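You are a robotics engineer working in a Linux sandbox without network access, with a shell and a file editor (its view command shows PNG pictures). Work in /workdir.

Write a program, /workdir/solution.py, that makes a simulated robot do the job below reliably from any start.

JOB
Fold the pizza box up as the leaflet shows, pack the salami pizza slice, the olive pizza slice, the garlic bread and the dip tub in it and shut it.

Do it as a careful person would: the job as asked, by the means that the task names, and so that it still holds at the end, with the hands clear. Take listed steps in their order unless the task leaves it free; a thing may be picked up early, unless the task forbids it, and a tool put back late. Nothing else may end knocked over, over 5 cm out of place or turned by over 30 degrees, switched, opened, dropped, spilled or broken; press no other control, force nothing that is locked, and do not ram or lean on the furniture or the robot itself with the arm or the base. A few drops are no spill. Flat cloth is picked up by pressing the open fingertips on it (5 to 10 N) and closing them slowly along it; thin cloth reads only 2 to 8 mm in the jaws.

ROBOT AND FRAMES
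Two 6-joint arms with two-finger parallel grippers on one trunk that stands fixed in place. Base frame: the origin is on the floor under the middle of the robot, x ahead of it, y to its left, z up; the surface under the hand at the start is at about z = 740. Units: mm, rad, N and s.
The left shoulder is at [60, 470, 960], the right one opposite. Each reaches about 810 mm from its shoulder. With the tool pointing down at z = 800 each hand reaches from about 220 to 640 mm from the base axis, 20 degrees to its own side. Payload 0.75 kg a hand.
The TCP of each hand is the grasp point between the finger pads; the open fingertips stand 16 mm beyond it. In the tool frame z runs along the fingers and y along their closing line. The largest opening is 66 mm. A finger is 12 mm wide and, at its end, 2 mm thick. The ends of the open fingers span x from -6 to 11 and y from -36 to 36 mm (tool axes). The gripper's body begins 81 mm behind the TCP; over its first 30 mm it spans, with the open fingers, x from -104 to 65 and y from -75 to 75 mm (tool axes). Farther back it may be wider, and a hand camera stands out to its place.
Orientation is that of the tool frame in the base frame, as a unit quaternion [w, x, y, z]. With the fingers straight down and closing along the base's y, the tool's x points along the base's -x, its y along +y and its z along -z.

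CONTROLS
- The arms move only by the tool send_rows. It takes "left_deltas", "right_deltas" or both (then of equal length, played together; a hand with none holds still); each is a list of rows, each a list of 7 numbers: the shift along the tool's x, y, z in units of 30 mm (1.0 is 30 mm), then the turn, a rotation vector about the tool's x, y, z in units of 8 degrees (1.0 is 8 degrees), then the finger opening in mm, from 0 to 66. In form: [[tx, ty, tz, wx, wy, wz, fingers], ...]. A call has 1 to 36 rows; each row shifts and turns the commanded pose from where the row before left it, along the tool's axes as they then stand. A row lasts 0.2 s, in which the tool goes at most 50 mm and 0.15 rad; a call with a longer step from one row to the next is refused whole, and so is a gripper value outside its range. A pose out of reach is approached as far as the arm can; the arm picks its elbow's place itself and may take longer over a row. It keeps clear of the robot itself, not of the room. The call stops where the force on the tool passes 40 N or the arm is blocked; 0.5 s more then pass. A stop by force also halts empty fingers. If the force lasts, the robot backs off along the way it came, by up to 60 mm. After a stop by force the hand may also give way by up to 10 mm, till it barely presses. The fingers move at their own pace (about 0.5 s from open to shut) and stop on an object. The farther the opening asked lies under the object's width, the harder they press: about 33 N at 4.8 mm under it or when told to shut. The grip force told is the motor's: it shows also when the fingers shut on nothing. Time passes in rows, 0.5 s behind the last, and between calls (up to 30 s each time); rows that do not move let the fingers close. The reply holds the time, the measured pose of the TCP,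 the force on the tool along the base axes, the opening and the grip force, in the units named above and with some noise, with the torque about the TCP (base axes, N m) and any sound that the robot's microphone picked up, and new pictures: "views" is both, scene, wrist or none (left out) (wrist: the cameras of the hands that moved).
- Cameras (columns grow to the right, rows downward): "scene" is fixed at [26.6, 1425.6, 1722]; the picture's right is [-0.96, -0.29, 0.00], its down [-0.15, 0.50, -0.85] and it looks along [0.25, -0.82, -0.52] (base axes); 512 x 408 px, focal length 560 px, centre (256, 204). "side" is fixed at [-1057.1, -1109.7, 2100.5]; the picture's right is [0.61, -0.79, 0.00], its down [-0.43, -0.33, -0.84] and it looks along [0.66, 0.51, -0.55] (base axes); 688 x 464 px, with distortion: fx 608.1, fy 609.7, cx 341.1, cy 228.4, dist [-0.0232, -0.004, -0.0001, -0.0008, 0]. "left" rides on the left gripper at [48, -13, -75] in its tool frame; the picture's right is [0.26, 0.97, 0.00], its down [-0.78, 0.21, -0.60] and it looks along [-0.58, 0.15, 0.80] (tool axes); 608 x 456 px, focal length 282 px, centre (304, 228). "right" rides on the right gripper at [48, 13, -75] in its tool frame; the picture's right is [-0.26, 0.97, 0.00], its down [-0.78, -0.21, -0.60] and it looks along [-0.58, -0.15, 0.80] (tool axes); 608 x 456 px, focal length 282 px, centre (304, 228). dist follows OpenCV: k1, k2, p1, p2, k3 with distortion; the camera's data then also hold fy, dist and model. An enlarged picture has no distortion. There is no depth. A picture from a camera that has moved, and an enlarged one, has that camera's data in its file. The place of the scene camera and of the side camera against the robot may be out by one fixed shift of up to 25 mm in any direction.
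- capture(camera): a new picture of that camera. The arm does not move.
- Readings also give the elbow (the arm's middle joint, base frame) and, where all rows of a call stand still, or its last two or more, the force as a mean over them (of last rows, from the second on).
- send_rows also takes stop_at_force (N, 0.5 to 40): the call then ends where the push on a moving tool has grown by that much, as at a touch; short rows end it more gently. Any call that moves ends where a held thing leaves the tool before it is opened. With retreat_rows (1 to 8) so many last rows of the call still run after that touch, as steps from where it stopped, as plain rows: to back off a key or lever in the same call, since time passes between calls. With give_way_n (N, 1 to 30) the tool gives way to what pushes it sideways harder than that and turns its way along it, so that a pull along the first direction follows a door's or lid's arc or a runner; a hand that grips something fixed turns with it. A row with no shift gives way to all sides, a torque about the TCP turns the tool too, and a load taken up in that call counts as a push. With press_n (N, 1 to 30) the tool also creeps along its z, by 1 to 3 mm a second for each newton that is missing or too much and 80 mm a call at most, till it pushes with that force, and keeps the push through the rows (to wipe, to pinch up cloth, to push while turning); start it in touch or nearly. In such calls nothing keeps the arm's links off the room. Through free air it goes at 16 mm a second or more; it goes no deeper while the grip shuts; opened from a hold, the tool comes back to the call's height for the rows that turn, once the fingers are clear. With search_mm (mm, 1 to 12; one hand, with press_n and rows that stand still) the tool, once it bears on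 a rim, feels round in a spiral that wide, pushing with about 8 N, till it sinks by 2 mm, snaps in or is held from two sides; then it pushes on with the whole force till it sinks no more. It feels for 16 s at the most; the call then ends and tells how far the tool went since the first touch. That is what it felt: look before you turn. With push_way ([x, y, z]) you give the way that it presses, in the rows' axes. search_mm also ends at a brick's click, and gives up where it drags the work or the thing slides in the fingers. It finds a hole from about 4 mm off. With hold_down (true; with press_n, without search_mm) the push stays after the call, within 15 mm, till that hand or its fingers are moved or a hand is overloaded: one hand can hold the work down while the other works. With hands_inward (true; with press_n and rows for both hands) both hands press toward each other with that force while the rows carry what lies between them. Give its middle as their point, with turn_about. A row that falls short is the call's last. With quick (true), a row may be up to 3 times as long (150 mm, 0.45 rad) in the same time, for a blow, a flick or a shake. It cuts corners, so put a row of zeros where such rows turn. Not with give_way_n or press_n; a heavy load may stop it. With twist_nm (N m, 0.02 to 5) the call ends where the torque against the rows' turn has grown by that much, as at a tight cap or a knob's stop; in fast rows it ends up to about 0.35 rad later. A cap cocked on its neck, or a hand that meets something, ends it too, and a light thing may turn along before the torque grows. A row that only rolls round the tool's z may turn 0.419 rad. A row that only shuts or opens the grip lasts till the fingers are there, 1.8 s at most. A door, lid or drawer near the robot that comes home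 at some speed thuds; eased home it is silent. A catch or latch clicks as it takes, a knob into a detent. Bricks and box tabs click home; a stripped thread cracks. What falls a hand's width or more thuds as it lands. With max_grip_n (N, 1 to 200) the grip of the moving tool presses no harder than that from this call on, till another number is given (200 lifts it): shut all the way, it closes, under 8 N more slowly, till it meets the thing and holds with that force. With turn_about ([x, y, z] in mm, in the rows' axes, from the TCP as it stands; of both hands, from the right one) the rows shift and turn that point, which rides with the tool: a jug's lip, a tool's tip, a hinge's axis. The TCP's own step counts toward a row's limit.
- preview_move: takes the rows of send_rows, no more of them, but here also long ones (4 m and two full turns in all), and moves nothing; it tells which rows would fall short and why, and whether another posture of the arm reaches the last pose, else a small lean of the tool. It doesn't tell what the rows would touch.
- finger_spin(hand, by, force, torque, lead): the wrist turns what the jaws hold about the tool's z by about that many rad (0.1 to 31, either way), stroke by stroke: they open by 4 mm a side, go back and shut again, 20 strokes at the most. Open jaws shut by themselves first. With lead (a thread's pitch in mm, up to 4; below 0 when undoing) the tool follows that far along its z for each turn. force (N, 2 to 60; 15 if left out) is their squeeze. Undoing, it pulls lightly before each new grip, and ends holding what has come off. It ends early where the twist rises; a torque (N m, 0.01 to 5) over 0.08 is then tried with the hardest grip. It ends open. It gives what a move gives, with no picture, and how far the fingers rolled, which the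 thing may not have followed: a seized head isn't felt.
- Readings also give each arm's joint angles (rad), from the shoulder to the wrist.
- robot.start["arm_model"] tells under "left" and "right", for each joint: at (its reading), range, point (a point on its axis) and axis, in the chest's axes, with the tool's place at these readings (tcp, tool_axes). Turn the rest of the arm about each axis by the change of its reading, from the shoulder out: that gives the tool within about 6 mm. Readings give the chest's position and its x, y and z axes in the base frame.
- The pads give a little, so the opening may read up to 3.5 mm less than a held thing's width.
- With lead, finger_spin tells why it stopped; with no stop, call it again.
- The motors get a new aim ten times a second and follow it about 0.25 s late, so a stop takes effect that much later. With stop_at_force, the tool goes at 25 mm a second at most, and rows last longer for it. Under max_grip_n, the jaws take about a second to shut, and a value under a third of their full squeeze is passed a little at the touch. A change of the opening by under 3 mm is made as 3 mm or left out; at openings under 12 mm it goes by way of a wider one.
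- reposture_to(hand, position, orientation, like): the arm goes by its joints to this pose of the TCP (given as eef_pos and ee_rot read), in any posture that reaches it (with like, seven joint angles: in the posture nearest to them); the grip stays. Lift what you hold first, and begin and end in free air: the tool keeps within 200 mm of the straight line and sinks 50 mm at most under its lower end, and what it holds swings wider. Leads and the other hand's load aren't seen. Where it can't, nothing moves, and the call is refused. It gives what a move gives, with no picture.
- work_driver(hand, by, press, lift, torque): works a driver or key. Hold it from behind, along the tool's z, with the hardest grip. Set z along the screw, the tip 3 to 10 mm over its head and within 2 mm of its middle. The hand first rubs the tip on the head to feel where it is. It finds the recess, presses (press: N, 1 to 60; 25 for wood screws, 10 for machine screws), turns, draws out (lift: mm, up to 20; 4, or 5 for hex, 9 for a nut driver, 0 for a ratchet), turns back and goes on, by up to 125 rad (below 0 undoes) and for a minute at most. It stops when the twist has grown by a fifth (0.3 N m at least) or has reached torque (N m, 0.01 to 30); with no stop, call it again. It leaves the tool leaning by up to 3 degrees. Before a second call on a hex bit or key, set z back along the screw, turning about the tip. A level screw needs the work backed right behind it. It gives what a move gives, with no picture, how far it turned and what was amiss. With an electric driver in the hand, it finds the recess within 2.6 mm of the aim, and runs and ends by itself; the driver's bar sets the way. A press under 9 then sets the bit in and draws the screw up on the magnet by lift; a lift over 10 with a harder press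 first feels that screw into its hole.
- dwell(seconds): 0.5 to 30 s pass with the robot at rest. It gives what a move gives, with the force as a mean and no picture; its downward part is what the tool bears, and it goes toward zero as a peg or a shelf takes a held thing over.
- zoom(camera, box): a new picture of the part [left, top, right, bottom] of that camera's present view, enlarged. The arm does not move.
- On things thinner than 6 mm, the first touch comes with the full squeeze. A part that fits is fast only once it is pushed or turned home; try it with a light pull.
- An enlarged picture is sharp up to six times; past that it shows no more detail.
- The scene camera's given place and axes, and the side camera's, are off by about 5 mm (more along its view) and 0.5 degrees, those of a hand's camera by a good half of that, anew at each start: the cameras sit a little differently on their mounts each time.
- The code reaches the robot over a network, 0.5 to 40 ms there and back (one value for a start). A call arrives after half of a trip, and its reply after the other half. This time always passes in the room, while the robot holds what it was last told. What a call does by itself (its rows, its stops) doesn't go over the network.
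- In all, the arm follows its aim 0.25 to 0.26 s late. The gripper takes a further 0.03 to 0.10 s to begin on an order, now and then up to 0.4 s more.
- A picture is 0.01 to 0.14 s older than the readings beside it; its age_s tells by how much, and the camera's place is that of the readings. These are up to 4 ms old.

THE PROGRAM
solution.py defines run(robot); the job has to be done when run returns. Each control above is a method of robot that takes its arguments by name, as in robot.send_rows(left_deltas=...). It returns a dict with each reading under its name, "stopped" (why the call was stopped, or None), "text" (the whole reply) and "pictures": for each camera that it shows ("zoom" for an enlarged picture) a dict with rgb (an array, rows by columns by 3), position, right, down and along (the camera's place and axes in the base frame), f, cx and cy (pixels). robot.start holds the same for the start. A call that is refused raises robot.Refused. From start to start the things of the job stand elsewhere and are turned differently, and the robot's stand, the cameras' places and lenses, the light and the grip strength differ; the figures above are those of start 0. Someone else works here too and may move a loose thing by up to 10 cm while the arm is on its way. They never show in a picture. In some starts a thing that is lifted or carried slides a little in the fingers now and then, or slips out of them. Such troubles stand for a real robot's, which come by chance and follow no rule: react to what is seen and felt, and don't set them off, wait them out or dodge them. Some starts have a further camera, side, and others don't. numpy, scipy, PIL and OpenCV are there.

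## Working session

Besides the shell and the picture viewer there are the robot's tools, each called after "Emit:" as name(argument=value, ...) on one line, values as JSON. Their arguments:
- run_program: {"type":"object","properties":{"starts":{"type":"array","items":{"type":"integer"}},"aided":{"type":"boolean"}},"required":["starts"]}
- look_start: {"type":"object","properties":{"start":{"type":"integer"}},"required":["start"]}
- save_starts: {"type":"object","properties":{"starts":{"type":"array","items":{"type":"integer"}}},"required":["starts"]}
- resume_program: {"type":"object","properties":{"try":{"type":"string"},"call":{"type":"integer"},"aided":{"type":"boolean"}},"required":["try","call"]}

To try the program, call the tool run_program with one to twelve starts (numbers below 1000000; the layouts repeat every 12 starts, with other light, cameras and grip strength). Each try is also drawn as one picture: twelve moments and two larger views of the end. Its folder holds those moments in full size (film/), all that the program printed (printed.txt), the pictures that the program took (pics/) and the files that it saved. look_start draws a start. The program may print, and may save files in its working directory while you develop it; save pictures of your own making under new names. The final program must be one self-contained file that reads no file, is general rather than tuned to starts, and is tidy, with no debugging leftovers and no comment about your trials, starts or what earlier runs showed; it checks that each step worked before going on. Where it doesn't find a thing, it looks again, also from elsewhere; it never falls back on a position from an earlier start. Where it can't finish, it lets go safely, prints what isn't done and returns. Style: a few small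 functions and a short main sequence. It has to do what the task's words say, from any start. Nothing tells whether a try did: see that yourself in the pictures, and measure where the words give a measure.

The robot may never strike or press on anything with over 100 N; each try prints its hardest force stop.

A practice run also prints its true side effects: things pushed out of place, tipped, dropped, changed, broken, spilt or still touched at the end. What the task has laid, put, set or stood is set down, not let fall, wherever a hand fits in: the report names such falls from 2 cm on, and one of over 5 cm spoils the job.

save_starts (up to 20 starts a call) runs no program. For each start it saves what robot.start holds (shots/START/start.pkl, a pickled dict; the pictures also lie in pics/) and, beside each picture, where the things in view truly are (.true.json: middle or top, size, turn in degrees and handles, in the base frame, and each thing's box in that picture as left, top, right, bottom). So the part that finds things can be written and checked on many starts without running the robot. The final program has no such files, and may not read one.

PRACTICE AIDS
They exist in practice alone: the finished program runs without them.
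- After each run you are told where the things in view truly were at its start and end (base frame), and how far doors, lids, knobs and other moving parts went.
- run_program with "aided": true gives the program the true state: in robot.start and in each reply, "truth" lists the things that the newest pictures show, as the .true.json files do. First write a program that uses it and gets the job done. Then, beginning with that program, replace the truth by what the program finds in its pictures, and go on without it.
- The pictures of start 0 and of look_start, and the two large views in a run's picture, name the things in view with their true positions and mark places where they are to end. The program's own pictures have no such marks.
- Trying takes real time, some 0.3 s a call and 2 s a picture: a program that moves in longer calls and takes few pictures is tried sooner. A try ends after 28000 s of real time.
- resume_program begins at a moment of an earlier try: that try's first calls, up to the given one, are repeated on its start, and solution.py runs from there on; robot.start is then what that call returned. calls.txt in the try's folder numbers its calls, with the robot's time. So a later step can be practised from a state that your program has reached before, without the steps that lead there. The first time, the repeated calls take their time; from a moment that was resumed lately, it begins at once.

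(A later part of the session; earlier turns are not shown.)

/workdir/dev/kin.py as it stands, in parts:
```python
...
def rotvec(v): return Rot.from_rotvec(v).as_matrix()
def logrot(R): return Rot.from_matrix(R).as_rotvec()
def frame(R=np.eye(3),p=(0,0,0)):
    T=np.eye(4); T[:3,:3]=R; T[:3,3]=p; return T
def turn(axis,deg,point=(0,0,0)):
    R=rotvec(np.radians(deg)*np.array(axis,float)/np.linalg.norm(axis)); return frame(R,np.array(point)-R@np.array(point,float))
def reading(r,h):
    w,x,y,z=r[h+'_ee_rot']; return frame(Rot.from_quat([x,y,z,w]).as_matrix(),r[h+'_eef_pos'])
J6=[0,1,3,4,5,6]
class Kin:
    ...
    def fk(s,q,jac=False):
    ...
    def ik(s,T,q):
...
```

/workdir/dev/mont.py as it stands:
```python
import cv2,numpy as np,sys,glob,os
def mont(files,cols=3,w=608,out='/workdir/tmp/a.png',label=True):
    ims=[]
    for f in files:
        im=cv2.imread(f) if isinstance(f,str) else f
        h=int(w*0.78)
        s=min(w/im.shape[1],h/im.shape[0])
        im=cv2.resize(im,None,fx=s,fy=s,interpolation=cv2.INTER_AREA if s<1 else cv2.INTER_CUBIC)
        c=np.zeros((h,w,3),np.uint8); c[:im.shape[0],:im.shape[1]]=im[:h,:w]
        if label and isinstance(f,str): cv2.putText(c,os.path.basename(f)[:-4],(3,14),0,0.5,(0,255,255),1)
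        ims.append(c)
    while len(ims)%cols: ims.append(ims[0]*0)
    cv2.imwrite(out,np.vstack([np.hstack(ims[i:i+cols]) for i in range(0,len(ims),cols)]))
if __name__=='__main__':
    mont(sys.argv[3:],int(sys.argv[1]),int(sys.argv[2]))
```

```bash
cd /workdir; cat > dev/an1.py <<'EOF'
import sys; sys.path.insert(0,'dev')
import pickle,numpy as np
from kin import *
np.set_printoptions(precision=2,suppress=True,linewidth=170)
for st in (1,2,7):
    L=pickle.load(open(f'runs/006_start{st}/log.pkl','rb'))
    for h in ('right','left'):
        K=Kin(L[0],h); qp=np.array(L[0][h+'_joint angles'])[J6]; rows=[]; fe=[]
        for i,r in enumerate(L[1:]):
            if r['cmd'][0]!=h: continue
            q=np.array(r[h+'_joint angles'])[J6]
            F=K.fk(q); T=reading(r,h); fe.append(F[:3,3]-T[:3,3])
            qm,_=K.ik(T,q); qc,_=K.ik(frame(r['cmd'][2],r['cmd'][1]),q)
            _,J=K.fk(qm,True)
            tau=J.T@np.r_[np.array(r[h+'_contact_force'])/1000,r[h+'_torque']]
            rows.append(np.r_[np.degrees(qm-qp),np.degrees(qm-qc),tau,qm]); qp=qm
        rows=np.array(rows)
        print(st,h,'fk err',np.mean(fe,0),np.std(fe,0))
        for j in range(6):
            up=rows[:,j]>.5; dn=rows[:,j]<-.5
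            print('  j',j,'up err %.2f+-%.2f dn %.2f+-%.2f'%(rows[up,6+j].mean(),rows[up,6+j].std(),rows[dn,6+j].mean(),rows[dn,6+j].std()),'tau/err',np.polyfit(rows[:,6+j],rows[:,12+j],1))
        if st==1 and h=='right': print(rows[:24,:12])
EOF
python3 dev/an1.py
```

```text
1 right fk err [ 0.06  0.03 -0.02] [0.25 0.24 0.37]
  j 0 up err -0.51+-0.15 dn -0.25+-0.29 tau/err [0.56 0.28]
  j 1 up err -0.95+-0.27 dn 0.94+-0.46 tau/err [0.15 0.59]
  j 2 up err -0.11+-0.17 dn 0.68+-0.19 tau/err [ 7.06 -1.57]
  j 3 up err 1.87+-0.93 dn 1.55+-0.82 tau/err [-0.01 -0.01]
  j 4 up err -0.42+-0.27 dn 0.26+-0.22 tau/err [-1.3   0.14]
  j 5 up err -1.33+-0.75 dn -1.01+-0.76 tau/err [0.02 0.03]
[[ -39.05  -12.9    50.54   -0.04  -30.47 -124.42    0.17   -0.6    -0.34    1.06    0.24   -0.12]
 [  -0.03    2.28   -2.05    0.02    0.02   -0.21   -0.23   -0.85    0.59    1.02   -0.2    -0.65]
 [  -0.15   -2.      4.86    0.01   -1.15   -0.15    0.04    1.38   -0.33    1.12    0.2    -0.45]
 [ -13.16   -5.47  -10.08    3.93   16.77   43.97   -0.2     1.62    0.45    0.91   -0.08   -1.03]
 [   0.69   -0.06   -1.11    0.2     0.08    0.92   -0.56    0.63    0.5     0.94   -0.18   -1.12]
 [  -1.68   -0.03   -1.55   -0.16    1.11   -1.4    -0.19    0.02    0.61    1.13   -0.24   -0.63]
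 [   2.73  -10.     13.27   29.12  -11.96  -27.63   -0.82    1.3    -0.01    0.84    0.62   -0.97]
 [   0.2    -1.47    2.07    0.26   -0.81   -0.29   -0.66    1.17    0.09    0.94    0.38   -0.92]
 [   0.02   -0.02   -2.53   -0.06    0.76    0.52   -0.7    -0.77    0.89    1.23   -0.03   -1.29]
 [  29.75   11.48  -19.18  -28.03    1.12   95.1    -0.58   -1.26    1.12    0.92   -0.84   -0.81]
 [   0.08    2.35   -4.1    -0.24    2.07    0.2    -0.13   -1.08    0.71    0.68   -0.33   -0.35]
 [   1.49    0.09   -0.26   -0.41    1.58    1.78   -0.35    0.72    0.54    0.53   -0.4    -0.46]
 [  -0.61   -0.01    6.97    5.47    4.59   38.96   -0.03    0.94   -0.06    0.38   -0.43   -0.54]
 [   0.94   -1.09    1.04    0.02    0.09    1.2    -0.37    0.98   -0.03    0.28   -0.26   -0.58]
 [  -2.4    -0.11    0.18   -0.01   -0.45   -2.44   -0.05   -0.18   -0.04    0.48    0.09   -0.2 ]
 [ -25.95  -12.56   40.94   16.55  -48.12 -141.11   -0.02    0.26   -0.07    2.39    0.38   -1.83]
 [   1.      0.53   -2.62   -1.7     0.66    2.81   -0.3    -0.65    0.77    2.84   -0.48   -2.49]
 [   0.07   -3.19    5.75    1.04   -0.9    -1.22   -0.12    1.08   -0.08    2.56    0.15   -2.13]
 [  26.31   19.19  -44.28  -16.87   31.72   -9.19   -0.49   -1.21    1.03    1.05   -0.61   -0.45]
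 [   1.24    0.34   -0.64   -0.2     0.26    0.96   -0.43   -1.09    0.84    1.03   -0.42   -0.77]
 [  -2.09    2.38   -2.77    0.16    0.56   -2.1    -0.07   -1.08    0.78    0.9    -0.53   -0.35]
 [  -4.79  -21.84   33.74   11.65  -35.43   29.94   -0.29    0.78    0.04    2.47    0.27   -2.48]
 [   2.26   -0.03   -0.05   -2.93   -0.77    5.29   -0.63   -0.18    0.63    2.71    0.39   -2.23]
 [  -4.08    0.3    -0.47    5.7     0.1    -9.02   -0.21   -0.95    0.7     2.3    -0.16   -1.83]]
1 left fk err [0.12 0.05 0.  ] [0.31 0.27 0.4 ]
  j 0 up err -0.73+-0.28 dn -0.52+-0.32 tau/err [0.55 0.33]
  j 1 up err -1.52+-1.95 dn 0.26+-0.83 tau/err [-0.01  0.67]
  j 2 up err 2.72+-1.53 dn 3.21+-3.50 tau/err [ 0.32 -0.33]
  j 3 up err 0.59+-1.27 dn 0.34+-1.16 tau/err [-0.01 -0.08]
  j 4 up err -1.03+-1.74 dn -0.98+-0.82 tau/err [-0.22  0.  ]
  j 5 up err -1.32+-1.64 dn -1.71+-1.45 tau/err [0.01 0.  ]
2 right fk err [ 0.01  0.04 -0.04] [0.27 0.26 0.4 ]
  j 0 up err -0.39+-0.14 dn -0.17+-0.25 tau/err [0.64 0.22]
  j 1 up err -0.94+-0.43 dn 0.92+-0.44 tau/err [-0.45  0.86]
  j 2 up err -0.01+-0.36 dn 0.92+-0.19 tau/err [ 7.17 -2.48]
  j 3 up err 1.45+-0.81 dn 1.33+-0.78 tau/err [-0.01 -0.03]
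  j 4 up err -0.68+-0.28 dn -0.03+-0.26 tau/err [-2.1  -0.36]
  j 5 up err -1.08+-0.69 dn -0.63+-0.71 tau/err [0.01 0.01]
2 left fk err [-0.03 -0.02  0.01] [0.31 0.26 0.39]
  j 0 up err -0.32+-0.13 dn 0.06+-0.12 tau/err [0.78 0.24]
  j 1 up err -0.40+-0.34 dn 1.89+-0.47 tau/err [0.4  0.39]
  j 2 up err -0.11+-0.48 dn 0.89+-0.69 tau/err [ 3.86 -0.7 ]
  j 3 up err -0.17+-0.50 dn 0.10+-0.55 tau/err [-0.08 -0.07]
  j 4 up err -0.22+-0.43 dn 0.15+-0.35 tau/err [-2.72  0.32]
  j 5 up err -0.72+-0.62 dn -0.33+-0.60 tau/err [-0.01 -0.  ]
7 right fk err [ 0.02 -0.06  0.04] [0.24 0.24 0.27]
  j 0 up err -0.29+-0.13 dn -0.01+-0.20 tau/err [1.14 0.24]
  j 1 up err -0.88+-0.22 dn 1.00+-0.51 tau/err [-0.19  0.77]
  j 2 up err -0.38+-0.30 dn 0.62+-0.22 tau/err [ 7.03 -0.35]
  j 3 up err 0.61+-0.74 dn 0.74+-0.86 tau/err [-0.   -0.02]
  j 4 up err -0.46+-0.28 dn 0.12+-0.26 tau/err [-1.67 -0.  ]
  j 5 up err -0.69+-0.73 dn -0.28+-0.65 tau/err [0.01 0.  ]
7 left fk err [ 0.04 -0.04 -0.05] [0.3  0.27 0.35]
  j 0 up err -0.32+-0.11 dn -0.01+-0.12 tau/err [0.59 0.23]
  j 1 up err -0.27+-0.17 dn 1.60+-0.56 tau/err [0.6  0.24]
  j 2 up err -0.23+-0.36 dn 0.72+-0.38 tau/err [ 5.15 -0.45]
  j 3 up err -0.38+-0.51 dn -0.03+-0.58 tau/err [ 0.   -0.08]
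  j 4 up err -0.23+-0.29 dn 0.25+-0.29 tau/err [-1.48  0.34]
  j 5 up err -0.52+-0.60 dn -0.02+-0.55 tau/err [-0.01 -0.01]
```

```bash
cd /workdir; cat > dev/model.py <<'EOF'
import numpy as np, cv2
from kin import *
TABLE=740.; HALF=1.5
def mirror(poly): return [(-u,v) for u,v in poly[::-1]]
def both(half): return half+mirror(half)
def _panels():
    P={'base':(None,(0,0),(1,0),both([(96.5,-101.7),(96.5,101.7)])),
       'front':('base',(0,-101.7),(-1,0),both([(98.2,-151.1),(98.2,-101.7)])),
       'top':('front',(0,-149.6),(-1,0),both([(94.2,-156.4),(94.2,-151.1)])),
       'inner':('top',(0,-156.4),(-1,0),both([(36,-204),(38,-207.2),(68,-207.2),(70,-204),(90.8,-204),(94,-156.4)])),
       'back':('base',(0,101.7),(1,0),both([(96.8,101.7),(96.8,151.3)])),
       'lid':('back',(0,149.8),(1,0),both([(93.3,151.3),(93.3,344.5)])),
       'flap':('lid',(0,343),(1,0),both([(87.8,344.5),(76,383.5)]))}
    for s,n in ((1,'near'),(-1,'far')):
        m=(lambda p:p) if s>0 else mirror
        P[n+' side']=('base',(s*96.5,0),(0,-s),m([(96.5,-99.7),(144.8,-99.7),(144.8,99.7),(96.5,99.7)]))
        P[n+' front ear']=(n+' side',(0,-98.2),(-1,0),m([(100.5,-159.5),(132.8,-159.5),(142.8,-139.5),(142.8,-99.7),(100.5,-99.7)]))
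        P[n+' back ear']=(n+' side',(0,98.2),(1,0),m([(100.5,99.7),(142.8,99.7),(142.8,135),(132.8,153.7),(100.5,153.7)]))
        P[n+' wing']=('lid',(s*91.7,0),(0,-s),m([(93.3,156),(102,159),(111.8,166),(122,181),(132.4,200),(132.4,321.7),(93.3,337)]))
    return P
PANELS=_panels()
def panel_frames(ang):
    F={}
    for n,(par,piv,ax,_) in PANELS.items():
        F[n]=frame(p=(0,0,HALF)) if par is None else F[par]@turn((*ax,0),ang.get(n,0),(*piv,0))
    return F
def apply(T,X): return np.asarray(X,float)@T[:3,:3].T+T[:3,3]
def cam_frame(pic): return frame(Rot.from_matrix(np.array([pic['right'],pic['down'],pic['along']]).T).as_matrix(),pic['position'])
def project(pic,C,X):
    Y=(X-C[:3,3])@C[:3,:3]; z=np.maximum(Y[...,2],1e-3)
    return np.stack([pic['cx']-.5+pic['f']*Y[...,0]/z,pic['cy']-.5+pic.get('fy',pic['f'])*Y[...,1]/z],-1)
def flat_outline(step=4.):
    """Points, directions and outward normals along the free edges of the flat blank."""
    pts=[];dirs=[]
    polys=[np.array(p[3],'f4') for p in PANELS.values()]
    for poly in polys:
        for a,b in zip(poly,np.roll(poly,-1,0)):
            L=np.linalg.norm(b-a); d=(b-a)/L; n=max(1,int(L/step))
            for t in (np.arange(n)+.5)/n:
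                p=a+t*(b-a); o=np.array([d[1],-d[0]])
                if L>3 and all(cv2.pointPolygonTest(q,tuple(map(float,p+k*o)),False)<0 for q in polys for k in (1,3,6)):
                    pts.append(p); dirs.append(d)
    return np.array(pts,float),np.array(dirs,float)
def draw(pic,C,B,ang,col=(0,0,255),S=2):
    im=cv2.resize(np.ascontiguousarray(pic['rgb'][...,::-1]),None,fx=S,fy=S,interpolation=cv2.INTER_CUBIC)
    for n,F in panel_frames(ang).items():
        P=np.array(PANELS[n][3],float); P=np.vstack([a+(b-a)*np.linspace(0,1,12)[:,None] for a,b in zip(P,np.roll(P,-1,0))])
        X=apply(B@F,np.c_[P,np.full(len(P),HALF)])
        ok=((X-C[:3,3])@C[:3,2])>20
        x=(project(pic,C,X)+.5)*S-.5
        for i in range(len(x)-1):
            if ok[i] and ok[i+1]: cv2.line(im,tuple((x[i]*8).astype(int)),tuple((x[i+1]*8).astype(int)),col,1,cv2.LINE_AA,3)
    return im
EOF
cat > dev/an2.py <<'EOF'
import sys; sys.path.insert(0,'dev')
import pickle,time
from model import *
from mont import mont
from scipy.ndimage import map_coordinates
np.set_printoptions(precision=1,suppress=True,linewidth=170)
PTS,DIRS=flat_outline()
def cardness(rgb):
    f=cv2.GaussianBlur(rgb.astype('f4'),(0,0),.7)+4
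    return np.log(f[...,0]/f[...,2]), f.max(2)
def fit(pic,C0,B,sched=(50,40,30,20,14,10,6,4,3,3)):
    c,v=cardness(pic['rgb']); H,W=c.shape
    blue=cv2.GaussianBlur(pic['rgb'][...,2].astype('f4'),(0,0),.7)
    C=C0.copy()
    N=np.c_[DIRS[:,1],-DIRS[:,0],0*DIRS[:,0]]@B[:3,:3].T
    for L in sched:
        X=apply(B,np.c_[PTS,np.full(len(PTS),3.)]); X[((C[:3,3]-X)*N).sum(1)>0,2]-=3
        D=np.c_[DIRS,0*DIRS[:,0]]@B[:3,:3].T
        x=project(pic,C,X); d=project(pic,C,X+D)-x; d/=np.linalg.norm(d,axis=1)[:,None]+1e-9; n=np.c_[-d[:,1],d[:,0]]
        n*=np.sign(((project(pic,C,X+N)-x)*n).sum(1))[:,None]
        t=np.arange(-L-3,L+3.1,1.)
        S=(x[:,None]+n[:,None]*t[:,None]).astype('f4')
        get=lambda im:cv2.remap(im,S[...,0],S[...,1],cv2.INTER_LINEAR,borderValue=np.nan)
        pc,pv,pb=get(c),get(v),get(blue)
        g=(pb[:,4:-2]-pb[:,2:-4])/(pb[:,6:]+10)
        good=(pc[:,:-6]-pc[:,6:]>.2)&(pv[:,:-6]>45)&(pb[:,6:]>1.25*pb[:,:-6])&(pv[:,6:]>90)
        g=np.where(good,np.nan_to_num(g),0)
        sc=g*np.exp(-.5*(t[3:-3]/(L*.8))**2); k=np.clip(sc.argmax(1),1,g.shape[1]-2); i=np.arange(len(k))
        ok=(g[i,k]>.08)&((X-C[:3,3])@C[:3,2]>30)
        a,b,e=g[i,k-1],g[i,k],g[i,k+1]
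        off=t[3:-3][k]+np.clip(.5*(a-e)/np.minimum(a-2*b+e,-1e-6),-.5,.5)
        if ok.sum()<12: return C,0,99,None
        tgt=x+n*off[:,None]
        for it in range(3):
            J=[];x0=project(pic,C,X[ok])
            for j in range(6):
                dd=np.zeros(6);dd[j]=1e-2
                J.append(((project(pic,step(C,dd),X[ok])-x0)*n[ok]).sum(1)/1e-2)
            J=np.array(J).T; r=((tgt[ok]-x0)*n[ok]).sum(1); s=max(L/4,.6)
            w=1/(1+(r/s)**2)**2/s**2/4
            pr=np.r_[C0[:3,3]-C[:3,3],np.degrees(logrot(C0[:3,:3]@C[:3,:3].T))]; Wp=np.diag(1/np.array([12,12,12,4,4,4.])**2)
            A=J.T@(J*w[:,None])+Wp
            C=step(C,np.linalg.solve(A,J.T@(w*r)+Wp@pr))
    return C,(abs(r)<1).sum(),np.median(abs(r)),np.linalg.inv(A)
def step(C,d): return frame(rotvec(np.radians(d[3:]))@C[:3,:3],C[:3,3]+d[:3])
def truth_frame(tr):
    T={t['name']:t for t in tr}; b=T['pizza box']
    loc={'right side':(96.5,0),'left side':(-96.5,0),'front wall':(0,-101.7),'back wall':(0,101.7),'inner wall':(0,-156.4),'wall top':(0,-149.6),'right front ear':(121.2,-98.2),'left front ear':(-121.2,-98.2),'right back ear':(121.2,98.2),'left back ear':(-121.2,98.2),'lid':(0,149.8),'lid flap':(0,343)}
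    a=[(0,0)];w=[b['centre'][:2]]
    for n,p in loc.items():
        if 'pizza box '+n in T: a.append(p); w.append(T['pizza box '+n]['pivot'][:2])
    a=np.array(a,float);w=np.array(w,float); za=(a-a.mean(0))@[1,1j]; zw=(w-w.mean(0))@[1,1j]
    th=np.angle((zw*za.conj()).sum()); B=turn((0,0,1),np.degrees(th)); B[:2,3]=w.mean(0)-B[:2,:2]@a.mean(0); B[2,3]=TABLE
    return B
if __name__=='__main__':
  out=[]
  for st in (1,2,7):
    L=pickle.load(open(f'runs/006_start{st}/log.pkl','rb'))
    B=truth_frame([t for r in L for t in r['truth']]); ims=[]
    for k,r in enumerate(L[1:]):
        if not r['pictures']: continue
        h=r['cmd'][0]; pic=r['pictures'][h]; C0=cam_frame(pic)
        C,n,med,cov=fit(pic,C0,B); T=reading(r,h); Tt=C@np.linalg.inv(C0)@T
        if cov is None: continue
        if st==1: print(st,h,n,round(med,2),'tcp',Tt[:3,3]-T[:3,3],'rot',np.degrees(logrot(C[:3,:3]@C0[:3,:3].T)),'sd',np.sqrt(np.diag(cov)))
        ims.append(draw(pic,C,B,{},S=1)); 
        out.append(dict(st=st,h=h,n=n,med=med,cov=cov,C=C,C0=C0,T=T,q=np.array(r[h+'_joint angles'])[J6],qp=np.array(L[k][h+'_joint angles'])[J6],start={'arm_model':L[0]['arm_model']},gap=r[h+'_finger_gap']))
    if st==1: mont(ims[::3][:12],4,480)
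  pickle.dump(out,open('tmp/poses.pkl','wb'))
EOF
python3 dev/an2.py
```

```text
1 right 136 0.13 tcp [ 0.2 -3.8  2.1] rot [-0.7  2.  -3.3] sd [1.2 0.4 0.4 0.1 0.2 0.1]
1 right 127 0.13 tcp [-2.7 -3.7  0.9] rot [-0.1  2.1 -2.1] sd [3.2 1.1 0.8 0.2 0.7 0.1]
1 right 151 0.06 tcp [ 0.7 -3.6  0.8] rot [ 0.3  3.3 -1.6] sd [2.7 2.  2.3 0.4 0.3 0.2]
1 right 137 0.08 tcp [ 0.  -8.2 -0.1] rot [-1.   2.6 -2. ] sd [2.6 1.3 0.5 0.1 0.4 0.1]
1 right 113 0.08 tcp [-1.3 -5.5  1.6] rot [-1.4  2.  -2. ] sd [3.7 2.3 1.1 0.2 0.6 0.1]
1 right 118 0.07 tcp [ 1.1 -1.7 -3.9] rot [ 1.2  2.5 -2. ] sd [5.2 2.2 8.7 0.6 1.5 0.8]
1 right 116 0.05 tcp [ 2.9 -8.5 -1.5] rot [-0.9  2.6 -2.9] sd [1.8 1.7 0.5 0.3 0.3 0.2]
1 right 155 0.06 tcp [ 1.9 -3.5 -4.4] rot [ 0.1  3.1 -1.7] sd [3.3 3.1 1.4 0.4 0.3 0.4]
1 right 137 0.09 tcp [ 0.7 -4.6 -2. ] rot [-0.9  2.9 -1.5] sd [1.7 0.9 0.6 0.1 0.3 0.1]
1 right 188 0.09 tcp [-0.8 -5.4  1. ] rot [-1.2  1.7 -2.5] sd [1.5 0.7 0.7 0.1 0.2 0.1]
1 right 109 0.08 tcp [-2.3 -3.9 -2.9] rot [-0.1  2.9 -2.3] sd [3.8 1.1 1.6 0.2 0.7 0.1]
1 right 198 0.06 tcp [ 1.9 -0.9  0.6] rot [ 1.   3.2 -1.9] sd [1.2 0.5 0.4 0.1 0.2 0.1]
1 right 124 0.1 tcp [-4.5  0.1  3.3] rot [ 0.2  2.2 -1.7] sd [4.1 1.9 1.5 0.3 0.7 0.1]
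1 right 74 0.05 tcp [-0.  -9.1 -1.3] rot [-1.4  2.1 -3.7] sd [ 6.2 10.2  2.1  1.   0.7  1.4]
1 right 137 0.09 tcp [ 1.7 -6.  -3.1] rot [ 0.3  2.5 -3.1] sd [3.  0.9 0.7 0.2 0.5 0.1]
1 right 160 0.07 tcp [-0.5 -0.5 -1.5] rot [ 1.4  2.9 -1.5] sd [2.2 1.3 1.4 0.1 0.5 0.1]
1 right 83 0.05 tcp [-0.  -3.1 -1.2] rot [-1.5  0.9 -3.1] sd [10.1  4.8  3.   0.3  1.8  0.2]
1 right 124 0.09 tcp [-2.2 -5.7  0.5] rot [-1.   2.7 -1.6] sd [0.8 1.2 0.3 0.2 0.2 0.1]
1 right 68 0.09 tcp [-0.  -5.1 -5.3] rot [-0.   3.2 -2. ] sd [3.6 3.9 0.9 0.6 0.6 0.1]
1 right 207 0.1 tcp [-1.5 -3.3  1.4] rot [-0.6  2.6 -2.3] sd [1.3 0.5 0.3 0.1 0.2 0.1]
1 right 116 0.06 tcp [-0.  -3.2 -0.9] rot [-0.2  3.4 -2.1] sd [4.4 4.  4.3 0.9 0.4 0.6]
1 right 130 0.07 tcp [ 1.1 -0.7 -1.4] rot [ 1.3  3.3 -1.9] sd [2.1 2.2 2.5 0.4 0.3 0.3]
1 left 81 0.06 tcp [ 3.5  1.8 -1.7] rot [ 2.6 -0.2 -1.1] sd [2.9 4.5 5.8 0.6 1.3 0.8]
1 left 142 0.08 tcp [-0.3  2.5 -8.8] rot [ 2.6 -0.8 -2.1] sd [2.7 1.7 0.8 0.3 0.5 0.1]
1 left 134 0.09 tcp [-1.6  3.7 -7.2] rot [ 2.2 -0.5 -2. ] sd [1.3 0.7 0.6 0.1 0.2 0.1]
1 left 154 0.08 tcp [-1.3  4.2 -9.9] rot [ 2.4 -1.1 -1.2] sd [1.3 1.8 1.7 0.2 0.3 0.1]
1 left 83 0.11 tcp [ 0.1  4.1 -5.2] rot [ 2.  -0.  -2.2] sd [1.1 1.  1.4 0.3 0.3 0.1]
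1 left 168 0.09 tcp [-5.2 -1.5 -7.6] rot [ 2.2  0.1 -3. ] sd [1.4 1.8 3.  0.3 0.5 0.3]
1 left 137 0.09 tcp [-0.4  2.5 -8.7] rot [ 2.2 -1.  -1.2] sd [2.1 2.1 2.4 0.3 0.6 0.2]
1 left 157 0.1 tcp [ 3.7  2.9 -6.7] rot [ 2.1 -0.9 -1.6] sd [2.1 1.  2.4 0.1 0.6 0.1]
1 left 51 0.05 tcp [ 3.2  0.5 -4. ] rot [ 2.9 -0.4 -2. ] sd [3.3 2.  2.  0.4 0.8 0.6]
1 left 205 0.07 tcp [ 0.2  3.4 -8.7] rot [ 2.6 -0.4 -1.5] sd [1.8 2.9 0.5 0.1 0.4 0.1]
1 left 176 0.08 tcp [-4.4  1.  -8.4] rot [ 2.  -0.3 -2.8] sd [1.5 0.4 1.3 0.1 0.3 0.1]
1 left 94 0.07 tcp [ 5.6  3.6 -2.6] rot [ 2.5 -0.5 -0.3] sd [3.3 5.3 7.1 0.7 1.1 0.6]
1 left 166 0.06 tcp [-5.1 -0.3 -7. ] rot [ 1.9 -0.3 -2.9] sd [2.2 0.5 0.9 0.1 0.4 0.1]
1 left 262 0.07 tcp [-2.   4.4 -8.8] rot [ 2.2  0.3 -2.2] sd [0.9 1.  0.5 0.1 0.2 0.1]
1 left 107 0.08 tcp [ 1.4  0.6 -7. ] rot [ 2.4 -1.1 -1.8] sd [2.8 1.5 1.4 0.3 0.6 0.2]
1 left 210 0.07 tcp [-1.2  1.1 -7.8] rot [ 2.  -0.3 -1.8] sd [1.7 0.8 2.6 0.1 0.5 0.1]
1 left 186 0.07 tcp [-1.3  3.9 -9. ] rot [ 2.2 -0.3 -1.9] sd [3.1 3.9 2.1 0.1 0.6 0.1]
1 left 236 0.07 tcp [-1.4  2.7 -9.5] rot [ 2.2 -0.5 -2.4] sd [1.3 1.  0.7 0.1 0.2 0.1]
1 left 225 0.07 tcp [-4.2  1.1 -7.5] rot [ 2.  -0.4 -2.5] sd [0.9 0.3 0.6 0.1 0.1 0.1]
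1 left 261 0.07 tcp [-3.7  2.1 -9.6] rot [ 2.1  0.  -2.4] sd [0.8 0.3 0.7 0.1 0.1 0.1]
```

View /workdir/tmp/a.png

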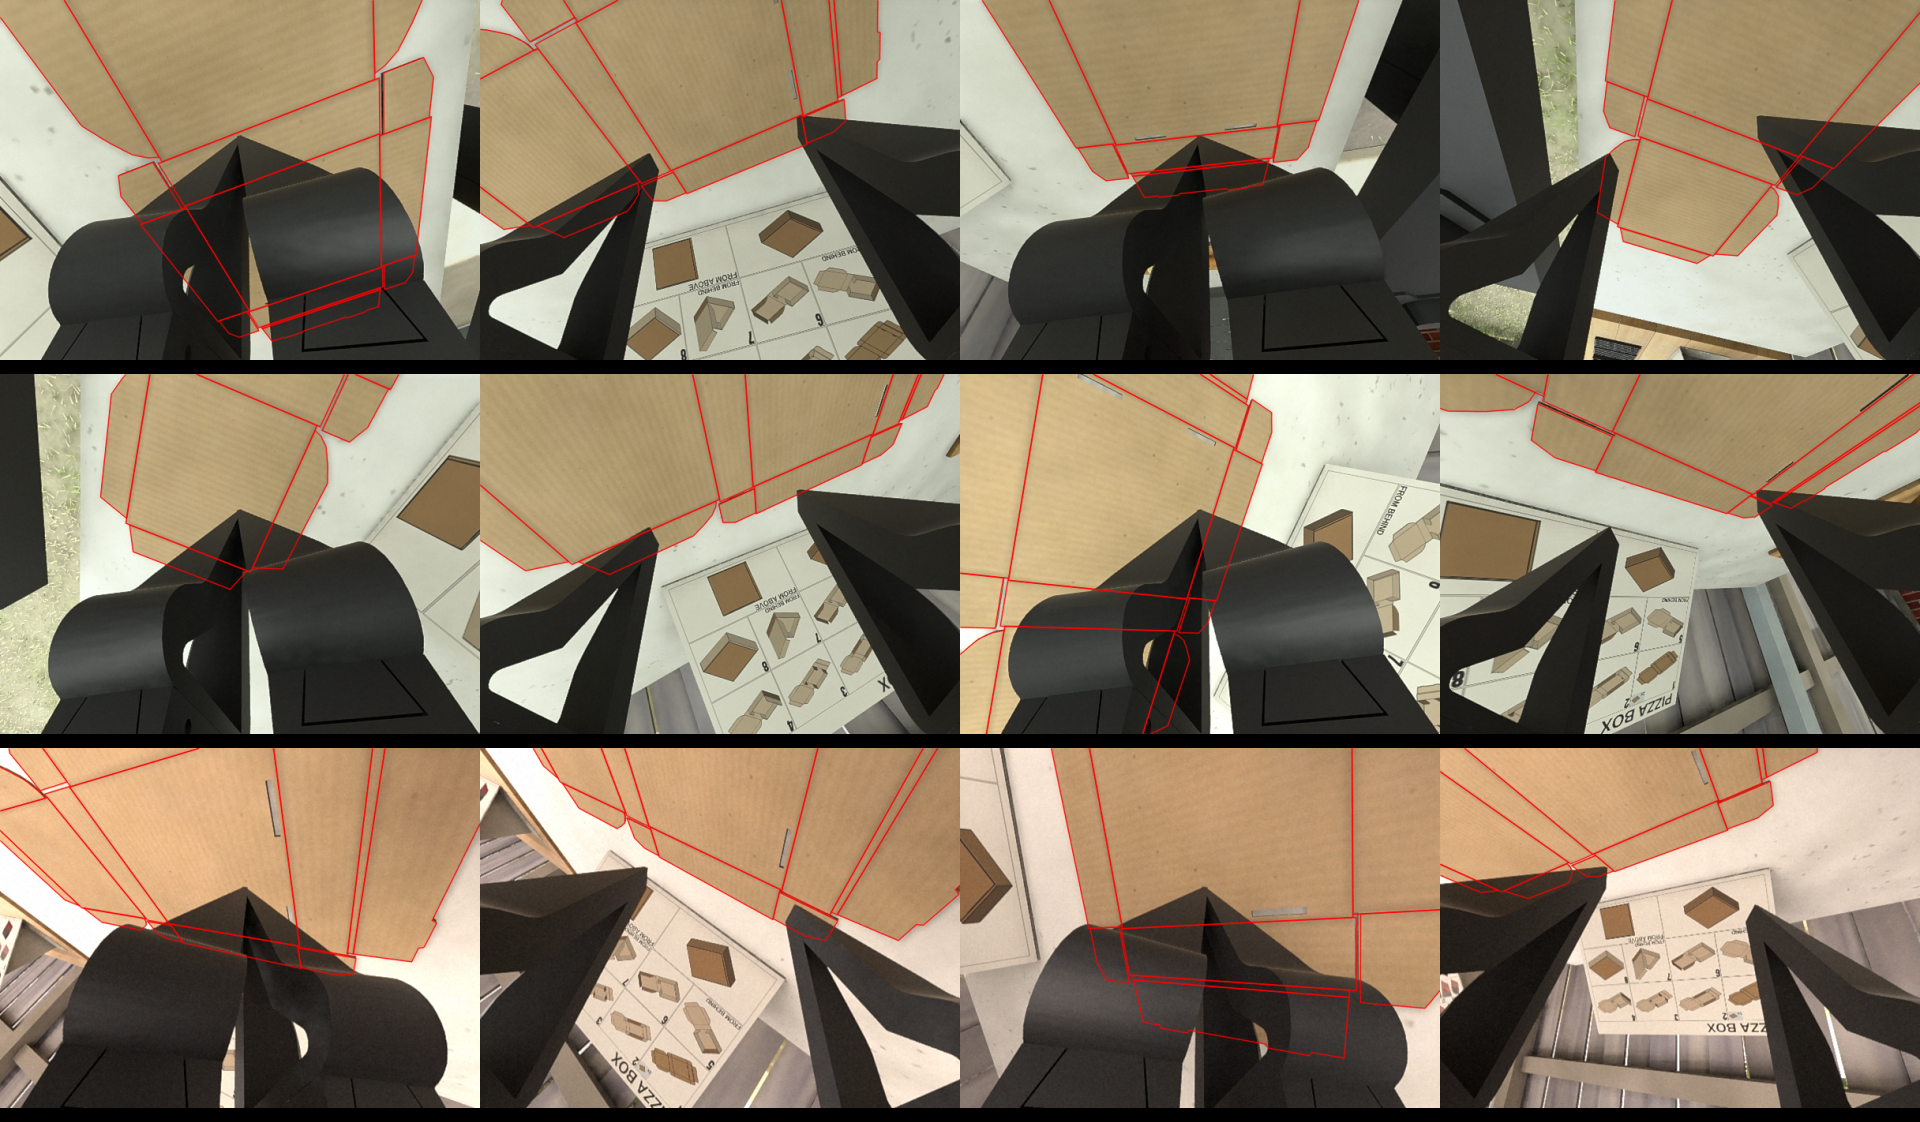

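```bash
cd /workdir; cat > dev/an3.py <<'EOF'
import sys; sys.path.insert(0,'dev')
import pickle
from model import *
from scipy.optimize import least_squares
np.set_printoptions(precision=2,suppress=True,linewidth=190)
O=pickle.load(open('tmp/poses.pkl','rb'))
def grav(K,q):
    T,J=K.fk(q,True)
    # masses (kg) hung on the elbow, the wrist and the hand
    tau=np.zeros(6); Tq=np.eye(4); P=[];A=[];Ts=[]
    for R,p,a in zip(rotvec(K.axis*(q-K.at)[:,None]),K.point,K.axis):
        P.append(apply(Tq,p)); A.append(Tq[:3,:3]@a); Tq=Tq@frame(R,p-R@p)
    for j,X,m in ((1,.3*P[1]+.7*P[2],.8),(2,.5*P[2]+.5*P[3],.32),(3,.2*P[3]+.8*P[4],.41),(4,.5*P[4]+.5*P[5],.2),(5,apply(T,[-15,0,-110]),.55)):
        for i in range(j+1): tau[i]+=np.cross(X-P[i],[0,0,-9.81*m])@A[i]/1000
    return tau
for st in (1,2,7):
  for h in ('right','left'):
    D=[o for o in O if o['st']==st and o['h']==h and o['n']>70]; K=Kin(D[0]['start'],h)
    for o in D:
        o['qq']=K.ik(o['T'],o['q'])[0]; o['M']=np.linalg.inv(o['T'])@o['C0']; o['W']=np.linalg.cholesky(np.linalg.inv(o['cov']*.1+np.diag([.2,.2,.2,.03,.03,.03])**2)).T; o['tau']=grav(K,o['qq']); o['sg']=np.sign(o['q']-o['qp'])
    def pred(x,o):
        dq=x[:6]+x[12:18]*o['tau']+x[18:24]*o['sg']
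        T=frame(rotvec(np.radians(x[27:30])),x[24:27])@K.fk(o['qq']+np.radians(dq))
        return T@frame(rotvec(np.radians(x[9:12])),x[6:9])
    def err(x,o):
        C=pred(x,o)@o['M']; return np.r_[o['C'][:3,3]-C[:3,3],np.degrees(logrot(o['C'][:3,:3]@C[:3,:3].T))]
    for name,sd in (('off+mount',[3]*6+[5]*3+[1]*3+[1e-4]*12+[1]*3+[.1]*3),('+grav',[3]*6+[5]*3+[1]*3+[1]*6+[1e-4]*6+[1]*3+[.1]*3),('+play',[3]*6+[5]*3+[1]*3+[1]*6+[1]*6+[1]*3+[.1]*3)):
        sd=np.array(sd)
        s=least_squares(lambda y:np.r_[np.concatenate([o['W']@err(y*sd,o) for o in D]),y],np.zeros(30),loss='soft_l1',f_scale=3)
        x=s.x*sd
        E=np.array([(o['C']@np.linalg.inv(o['M']))[:3,3]-pred(x,o)[:3,3] for o in D])
        print(st,h,name,len(D),'cost %.0f'%s.cost,'tcp rms',np.sqrt((E**2).mean(0)),'\n    off',x[:6],'mount',x[6:12],'grav',x[12:18],'play',x[18:24])
EOF
python3 dev/an3.py
```

```text
1 right off+mount 21 cost 582 tcp rms [1.46 1.41 0.95] 
    off [-0.59 -0.07  0.06  0.69  2.25  1.85] mount [ 1.67 -1.24 -0.3   0.08 -0.13  0.2 ] grav [ 0.  0.  0. -0.  0. -0.] play [-0. -0.  0.  0. -0. -0.]
1 right +grav 21 cost 543 tcp rms [1.49 1.53 0.99] 
    off [-0.53 -0.87  0.21  0.6   2.09  1.88] mount [ 1.93 -1.3   0.24  0.06 -0.13  0.2 ] grav [-0.    0.06  0.06 -0.47  0.34 -5.59] play [-0. -0.  0. -0. -0. -0.]
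1 right +play 21 cost 280 tcp rms [1.27 1.38 0.91] 
    off [-0.66 -0.27 -0.35  0.72  2.29  1.84] mount [ 1.5  -1.36  0.88  0.06 -0.11  0.2 ] grav [-0.    0.03  0.11  0.21  0.23 -3.47] play [-0.06 -0.04 -0.01 -0.02 -0.05 -0.32]
1 left off+mount 19 cost 549 tcp rms [0.97 0.78 1.19] 
    off [ 0.53 -0.21  0.3  -2.43  1.38  0.03] mount [ 1.28 -1.69  0.35  0.08  0.02 -0.  ] grav [ 0. -0. -0.  0.  0. -0.] play [-0. -0.  0. -0. -0. -0.]
1 left +grav 19 cost 538 tcp rms [0.9  0.77 1.2 ] 
    off [ 0.51  0.05  0.26 -2.42  1.33  0.07] mount [ 1.3  -1.51  0.84  0.13 -0.01 -0.01] grav [-0.   -0.02  0.01  0.19  0.1  -3.25] play [-0. -0.  0. -0. -0. -0.]
1 left +play 19 cost 452 tcp rms [0.83 0.65 1.07] 
    off [ 0.61  0.82 -1.54 -2.62  1.33  0.23] mount [ 1.4  -1.19 -0.75  0.22  0.02 -0.03] grav [ 0.   -0.06  0.39 -0.36 -0.16 -3.24] play [-0.1  -0.    0.02 -0.09 -0.12 -0.09]
2 right off+mount 21 cost 111 tcp rms [1.24 1.59 1.46] 
    off [-0.07 -0.13  0.18 -0.72  2.4  -0.19] mount [-2.61 -3.38  5.76  0.14  0.03 -0.02] grav [-0.  0. -0. -0. -0. -0.] play [-0.  0.  0.  0. -0. -0.]
2 right +grav 21 cost 105 tcp rms [1.23 1.63 1.48] 
    off [-0.03 -0.59  0.49 -0.74  2.39 -0.17] mount [-2.59 -3.39  5.47  0.15  0.04 -0.02] grav [ 0.    0.03 -0.04 -0.14 -0.01 -0.87] play [-0. -0.  0.  0. -0. -0.]
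2 right +play 21 cost 94 tcp rms [1.22 1.63 1.5 ] 
    off [-0.04 -0.5   0.34 -0.74  2.4  -0.17] mount [-2.64 -3.45  5.55  0.13  0.04 -0.02] grav [-0.    0.03 -0.01 -0.02 -0.06 -1.05] play [-0.   -0.    0.02  0.01 -0.   -0.04]
2 left off+mount 21 cost 106 tcp rms [1.21 0.61 0.85] 
    off [-0.51  0.11  0.39  0.19  0.67  2.83] mount [-0.06 -1.93  0.01 -0.1  -0.01 -0.3 ] grav [-0. -0. -0. -0.  0. -0.] play [-0. -0. -0.  0. -0. -0.]
2 left +grav 21 cost 101 tcp rms [1.16 0.6  0.84] 
    off [-0.5   0.14  0.45  0.15  0.63  2.88] mount [-0.06 -1.85  0.19 -0.08 -0.   -0.31] grav [-0.   -0.   -0.02 -0.07  0.17 -1.41] play [-0. -0. -0.  0. -0. -0.]
2 left +play 21 cost 93 tcp rms [1.12 0.55 0.82] 
    off [-0.49  0.23  0.55  0.15  0.63  2.89] mount [-0.06 -1.71  0.22 -0.07 -0.   -0.31] grav [ 0.   -0.   -0.07  0.01  0.2  -1.18] play [-0.01 -0.01 -0.02  0.   -0.02 -0.03]
7 right off+mount 21 cost 102 tcp rms [0.95 0.55 1.07] 
    off [ 0.11 -0.08 -0.02 -0.15  0.05  3.44] mount [ 1.95 -1.06 -5.41 -0.05 -0.23  0.36] grav [-0. -0. -0. -0.  0. -0.] play [ 0. -0.  0. -0. -0. -0.]
7 right +grav 21 cost 97 tcp rms [0.92 0.52 1.06] 
    off [ 0.1   0.18 -0.14 -0.15  0.03  3.45] mount [ 1.94 -1.13 -5.33 -0.06 -0.23  0.36] grav [ 0.   -0.02  0.01 -0.17  0.01 -1.33] play [-0. -0.  0. -0. -0. -0.]
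7 right +play 21 cost 72 tcp rms [0.88 0.49 1.06] 
    off [ 0.09  0.17 -0.19 -0.14  0.04  3.45] mount [ 1.87 -1.24 -4.91 -0.09 -0.24  0.36] grav [-0.   -0.01  0.02  0.06  0.07 -0.84] play [ 0.   -0.01  0.01 -0.   -0.   -0.08]
7 left off+mount 21 cost 107 tcp rms [0.84 1.29 1.32] 
    off [-1.08  0.24 -0.04  2.41  1.4  -4.94] mount [ 1.06 -0.24  1.01 -0.1   0.31  0.49] grav [-0.  0. -0. -0. -0. -0.] play [ 0. -0.  0.  0. -0. -0.]
7 left +grav 21 cost 103 tcp rms [0.83 1.27 1.34] 
    off [-1.09  0.11  0.06  2.43  1.44 -4.94] mount [ 1.05 -0.21  0.62 -0.09  0.31  0.49] grav [ 0.    0.01 -0.02 -0.09 -0.19 -0.6 ] play [ 0. -0.  0.  0. -0. -0.]
7 left +play 21 cost 100 tcp rms [0.82 1.28 1.31] 
    off [-1.08  0.05  0.14  2.43  1.43 -4.93] mount [ 1.05 -0.18  0.65 -0.09  0.31  0.49] grav [-0.    0.01 -0.03 -0.06 -0.19 -0.6 ] play [ 0.   -0.01 -0.01  0.   -0.02 -0.  ]
```

```bash
cd /workdir; cat > dev/an4.py <<'EOF'
import sys; sys.path.insert(0,'dev')
import pickle,numpy as np
from kin import *
from scipy.optimize import least_squares
np.set_printoptions(precision=2,suppress=True,linewidth=170)
for st in (1,2,7):
    L=pickle.load(open(f'runs/006_start{st}/log.pkl','rb'))
    for h in ('right','left'):
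        K=Kin(L[0],h); T0=reading(L[0],h); D=[]
        qp=np.array(L[0][h+'_joint angles'])[J6]
        for r in L[1:]:
            if r['cmd'][0]!=h: continue
            qm,_=K.ik(reading(r,h),np.array(r[h+'_joint angles'])[J6]); D.append((qm,np.degrees(qm-qp),frame(r['cmd'][2],r['cmd'][1]),r)); qp=qm
        G=frame(np.diag([-1.,1,-1]),T0[:3,3])@np.linalg.inv(T0)
        E=np.array([np.degrees(qm-K.ik(G@C,qm)[0]) for qm,dq,C,r in D]); dq=np.array([d[1] for d in D])
        print(st,h,T0[:3,3])
        up=np.array([np.median(E[dq[:,j]>.7,j]) for j in range(6)]); dn=np.array([np.median(E[dq[:,j]<-.7,j]) for j in range(6)])
        sd=np.array([1.48*np.median(abs(E[:,j]-np.where(dq[:,j]>0,up[j],dn[j]))[abs(dq[:,j])>.7]) for j in range(6)])
        print('   mid',(up+dn)/2,'half',(dn-up)/2,'sd',sd)
        if (st,h)==(2,'right'): print(np.c_[dq,E][:30])
        if (st,h)==(1,'left'): print([ (i,d[3]['text'].split('\n')[-3:]) for i,d in enumerate(D) if abs(E[i]).max()>3][:2], np.abs(E).max(1))
EOF
python3 dev/an4.py
```

```text
1 right [289.6 -10.4 980.9]
   mid [-0.25  0.03 -0.41  0.52  1.11 -0.35] half [0.2  0.91 0.39 0.2  0.29 0.26] sd [0.16 0.18 0.21 0.36 0.22 0.37]
1 left [ 427.6  300.8 1001.2]
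   mid [-0.65 -0.93  3.55  0.7  -0.68 -1.75] half [ 0.09  1.25  0.8  -0.17  0.09 -0.04] sd [0.21 0.71 1.11 0.76 1.22 1.09]
[(10, ["left joints allow a turn about the tool's z of: [3.665, -2.443]", 'chest position: [0.1, -0.1, 960.0]', 'chest axes: [[1.0, 0.0, 0.0], [0.0, 1.0, 0.0], [0.0, 0.0, 1.0]]']), (11, ["left joints allow a turn about the tool's z of: [3.491, -2.443]", 'chest position: [0.1, -0.1, 960.0]', 'chest axes: [[1.0, 0.0, 0.0], [0.0, 1.0, 0.0], [0.0, 0.0, 1.0]]'])] [ 0.85  0.93  1.86  1.89  2.01  0.88  0.86  0.55  0.57  0.77 12.43  4.6   2.53  3.63  3.83  3.73  4.1   4.19  5.7   6.07  3.7   2.61  4.46  3.32  4.06  4.23  4.52  5.41
  5.91  3.95  2.09  2.59  2.2   5.45  4.5   4.35  1.75  2.57  3.37  2.74  2.91  3.91  4.56  4.71  3.3   2.39  3.61  2.6   4.29  4.47  3.66  4.62  5.02  3.5   4.35  4.19
  3.43  4.5   2.85  4.06]
2 right [288.8  11.7 944.3]
   mid [-0.15  0.29 -0.57  0.52  1.09 -0.2 ] half [0.16 0.9  0.46 0.12 0.29 0.22] sd [0.1  0.32 0.22 0.37 0.33 0.35]
[[ -32.2   -11.67   41.53    1.19  -22.95 -118.5     0.27   -0.71   -0.51    0.55    1.13    0.  ]
 [  -0.17    2.48   -2.65    0.08    0.31   -0.12   -0.01   -0.85    0.3     0.61    0.59   -0.23]
 [  -0.01   -2.25    5.62   -0.09   -1.63   -0.02   -0.07    1.29   -0.65    0.51    1.14   -0.26]
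 [ -11.97   -7.05   -6.35    4.2    13.81   45.4     0.08    1.47    0.03    0.46    0.68   -0.72]
 [   0.52    0.07   -1.76    0.09    0.59    0.85   -0.26    0.4    -0.13    0.44    0.88   -0.74]
 [  -1.69   -0.13   -1.23   -0.09    1.02   -1.42    0.04    0.06   -0.28    0.64    0.87   -0.32]
 [   4.1    -9.25   13.15   26.84  -17.58  -25.71   -0.29    1.43   -1.19   -0.38    1.34    0.8 ]
 [   0.36   -1.37    2.14    0.52   -0.88   -0.35   -0.19    1.36   -1.13   -0.09    1.25    0.71]
 [  -0.14   -0.03   -2.47   -0.2     1.04    0.3    -0.04   -0.56   -0.08    0.18    0.78    0.26]
 [  24.79   17.7   -30.47  -28.54   11.43   90.94   -0.27   -0.49   -0.33    0.38    0.82   -0.41]
 [  -0.19    2.61   -4.75   -0.1     2.23    0.1    -0.01   -0.43   -0.37    0.26    0.87    0.  ]
 [   1.15    0.03   -0.6    -0.16    1.8     1.36   -0.41    1.03   -0.78    0.35    1.14   -0.32]
 [  -0.25   -0.53    8.72    6.35    3.4    39.57    0.03    1.75   -1.23    0.07    1.11   -0.26]
 [   0.87   -1.03    1.09    0.13    0.02    1.1    -0.27    1.76   -1.2     0.14    1.35   -0.29]
 [  -2.19   -0.04    0.57    0.03   -0.43   -2.28   -0.05    1.08   -1.3     0.27    1.8    -0.  ]
 [ -19.03  -18.34   50.79    7.57  -54.74 -127.82    0.12    0.43   -0.64    0.4     1.71   -0.05]
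 [   0.25    0.01   -2.79   -1.38    1.33    1.89   -0.19   -1.09    0.39    0.76    0.96   -0.52]
 [   0.89   -3.01    5.78    0.61   -1.58    0.12   -0.41    0.43   -0.69    0.78    1.83   -0.63]
 [  19.23   24.53  -54.79   -9.74   39.24  -22.17   -0.24   -0.95    0.41    0.34    0.51    0.35]
 [   1.01    0.93   -1.52   -0.17    0.6     0.82   -0.24   -0.47   -0.26    0.35    0.81    0.05]
 [  -1.95    2.46   -3.1    -0.12    0.96   -1.82    0.07   -0.3    -0.37   -0.08    0.82    0.51]
 [  -2.24  -23.96   40.7     1.32  -41.16   41.02   -0.31    1.15   -1.11    0.97    1.9    -0.84]
 [   1.88    0.07   -0.17   -2.34   -0.1     3.69   -0.53    0.06   -0.08    1.57    1.94   -1.56]
 [  -3.44   -0.03   -0.12    5.01   -0.31   -7.61   -0.11   -0.44   -0.33    1.02    1.81   -0.89]
 [   6.56    6.12  -19.35    2.48   24.21   83.96   -0.31   -0.62   -0.41   -0.04    1.37   -0.13]
 [   0.2     1.53   -2.05    0.3     0.29    0.16   -0.34   -0.74   -0.15    0.51    1.07   -0.47]
 [   1.2     0.06    2.49   -0.16   -2.23    0.86   -0.37    0.24   -0.93    0.46    1.38   -0.39]
 [  -0.92    5.6    -7.98  -12.61   28.86   39.17    0.06   -0.76    0.01    0.5     0.57   -0.56]
 [   0.04   -0.02   -0.95   -0.12    1.05    0.44   -0.08   -0.59   -0.13    0.37    0.63   -0.31]
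 [   1.03    0.85   -1.67    0.06    0.92    1.13   -0.31   -0.54   -0.42    0.33    0.97   -0.41]]
2 left [ 335.9  363.6 1076.1]
   mid [-0.13  0.83  0.36  0.14  0.31 -0.63] half [0.19 1.16 0.53 0.17 0.16 0.22] sd [0.13 0.24 0.34 0.52 0.3  0.56]
7 right [ 345.8  -76.1 1015.7]
   mid [-0.11  0.14 -0.33  0.27  0.87 -0.22] half [0.18 1.01 0.5  0.14 0.34 0.22] sd [0.14 0.17 0.2  0.39 0.2  0.34]
7 left [362.8 342.2 972.1]
   mid [-0.26  0.73  0.03  0.11  0.43 -0.41] half [0.15 0.96 0.47 0.27 0.26 0.28] sd [0.11 0.25 0.37 0.79 0.18 0.52]
```

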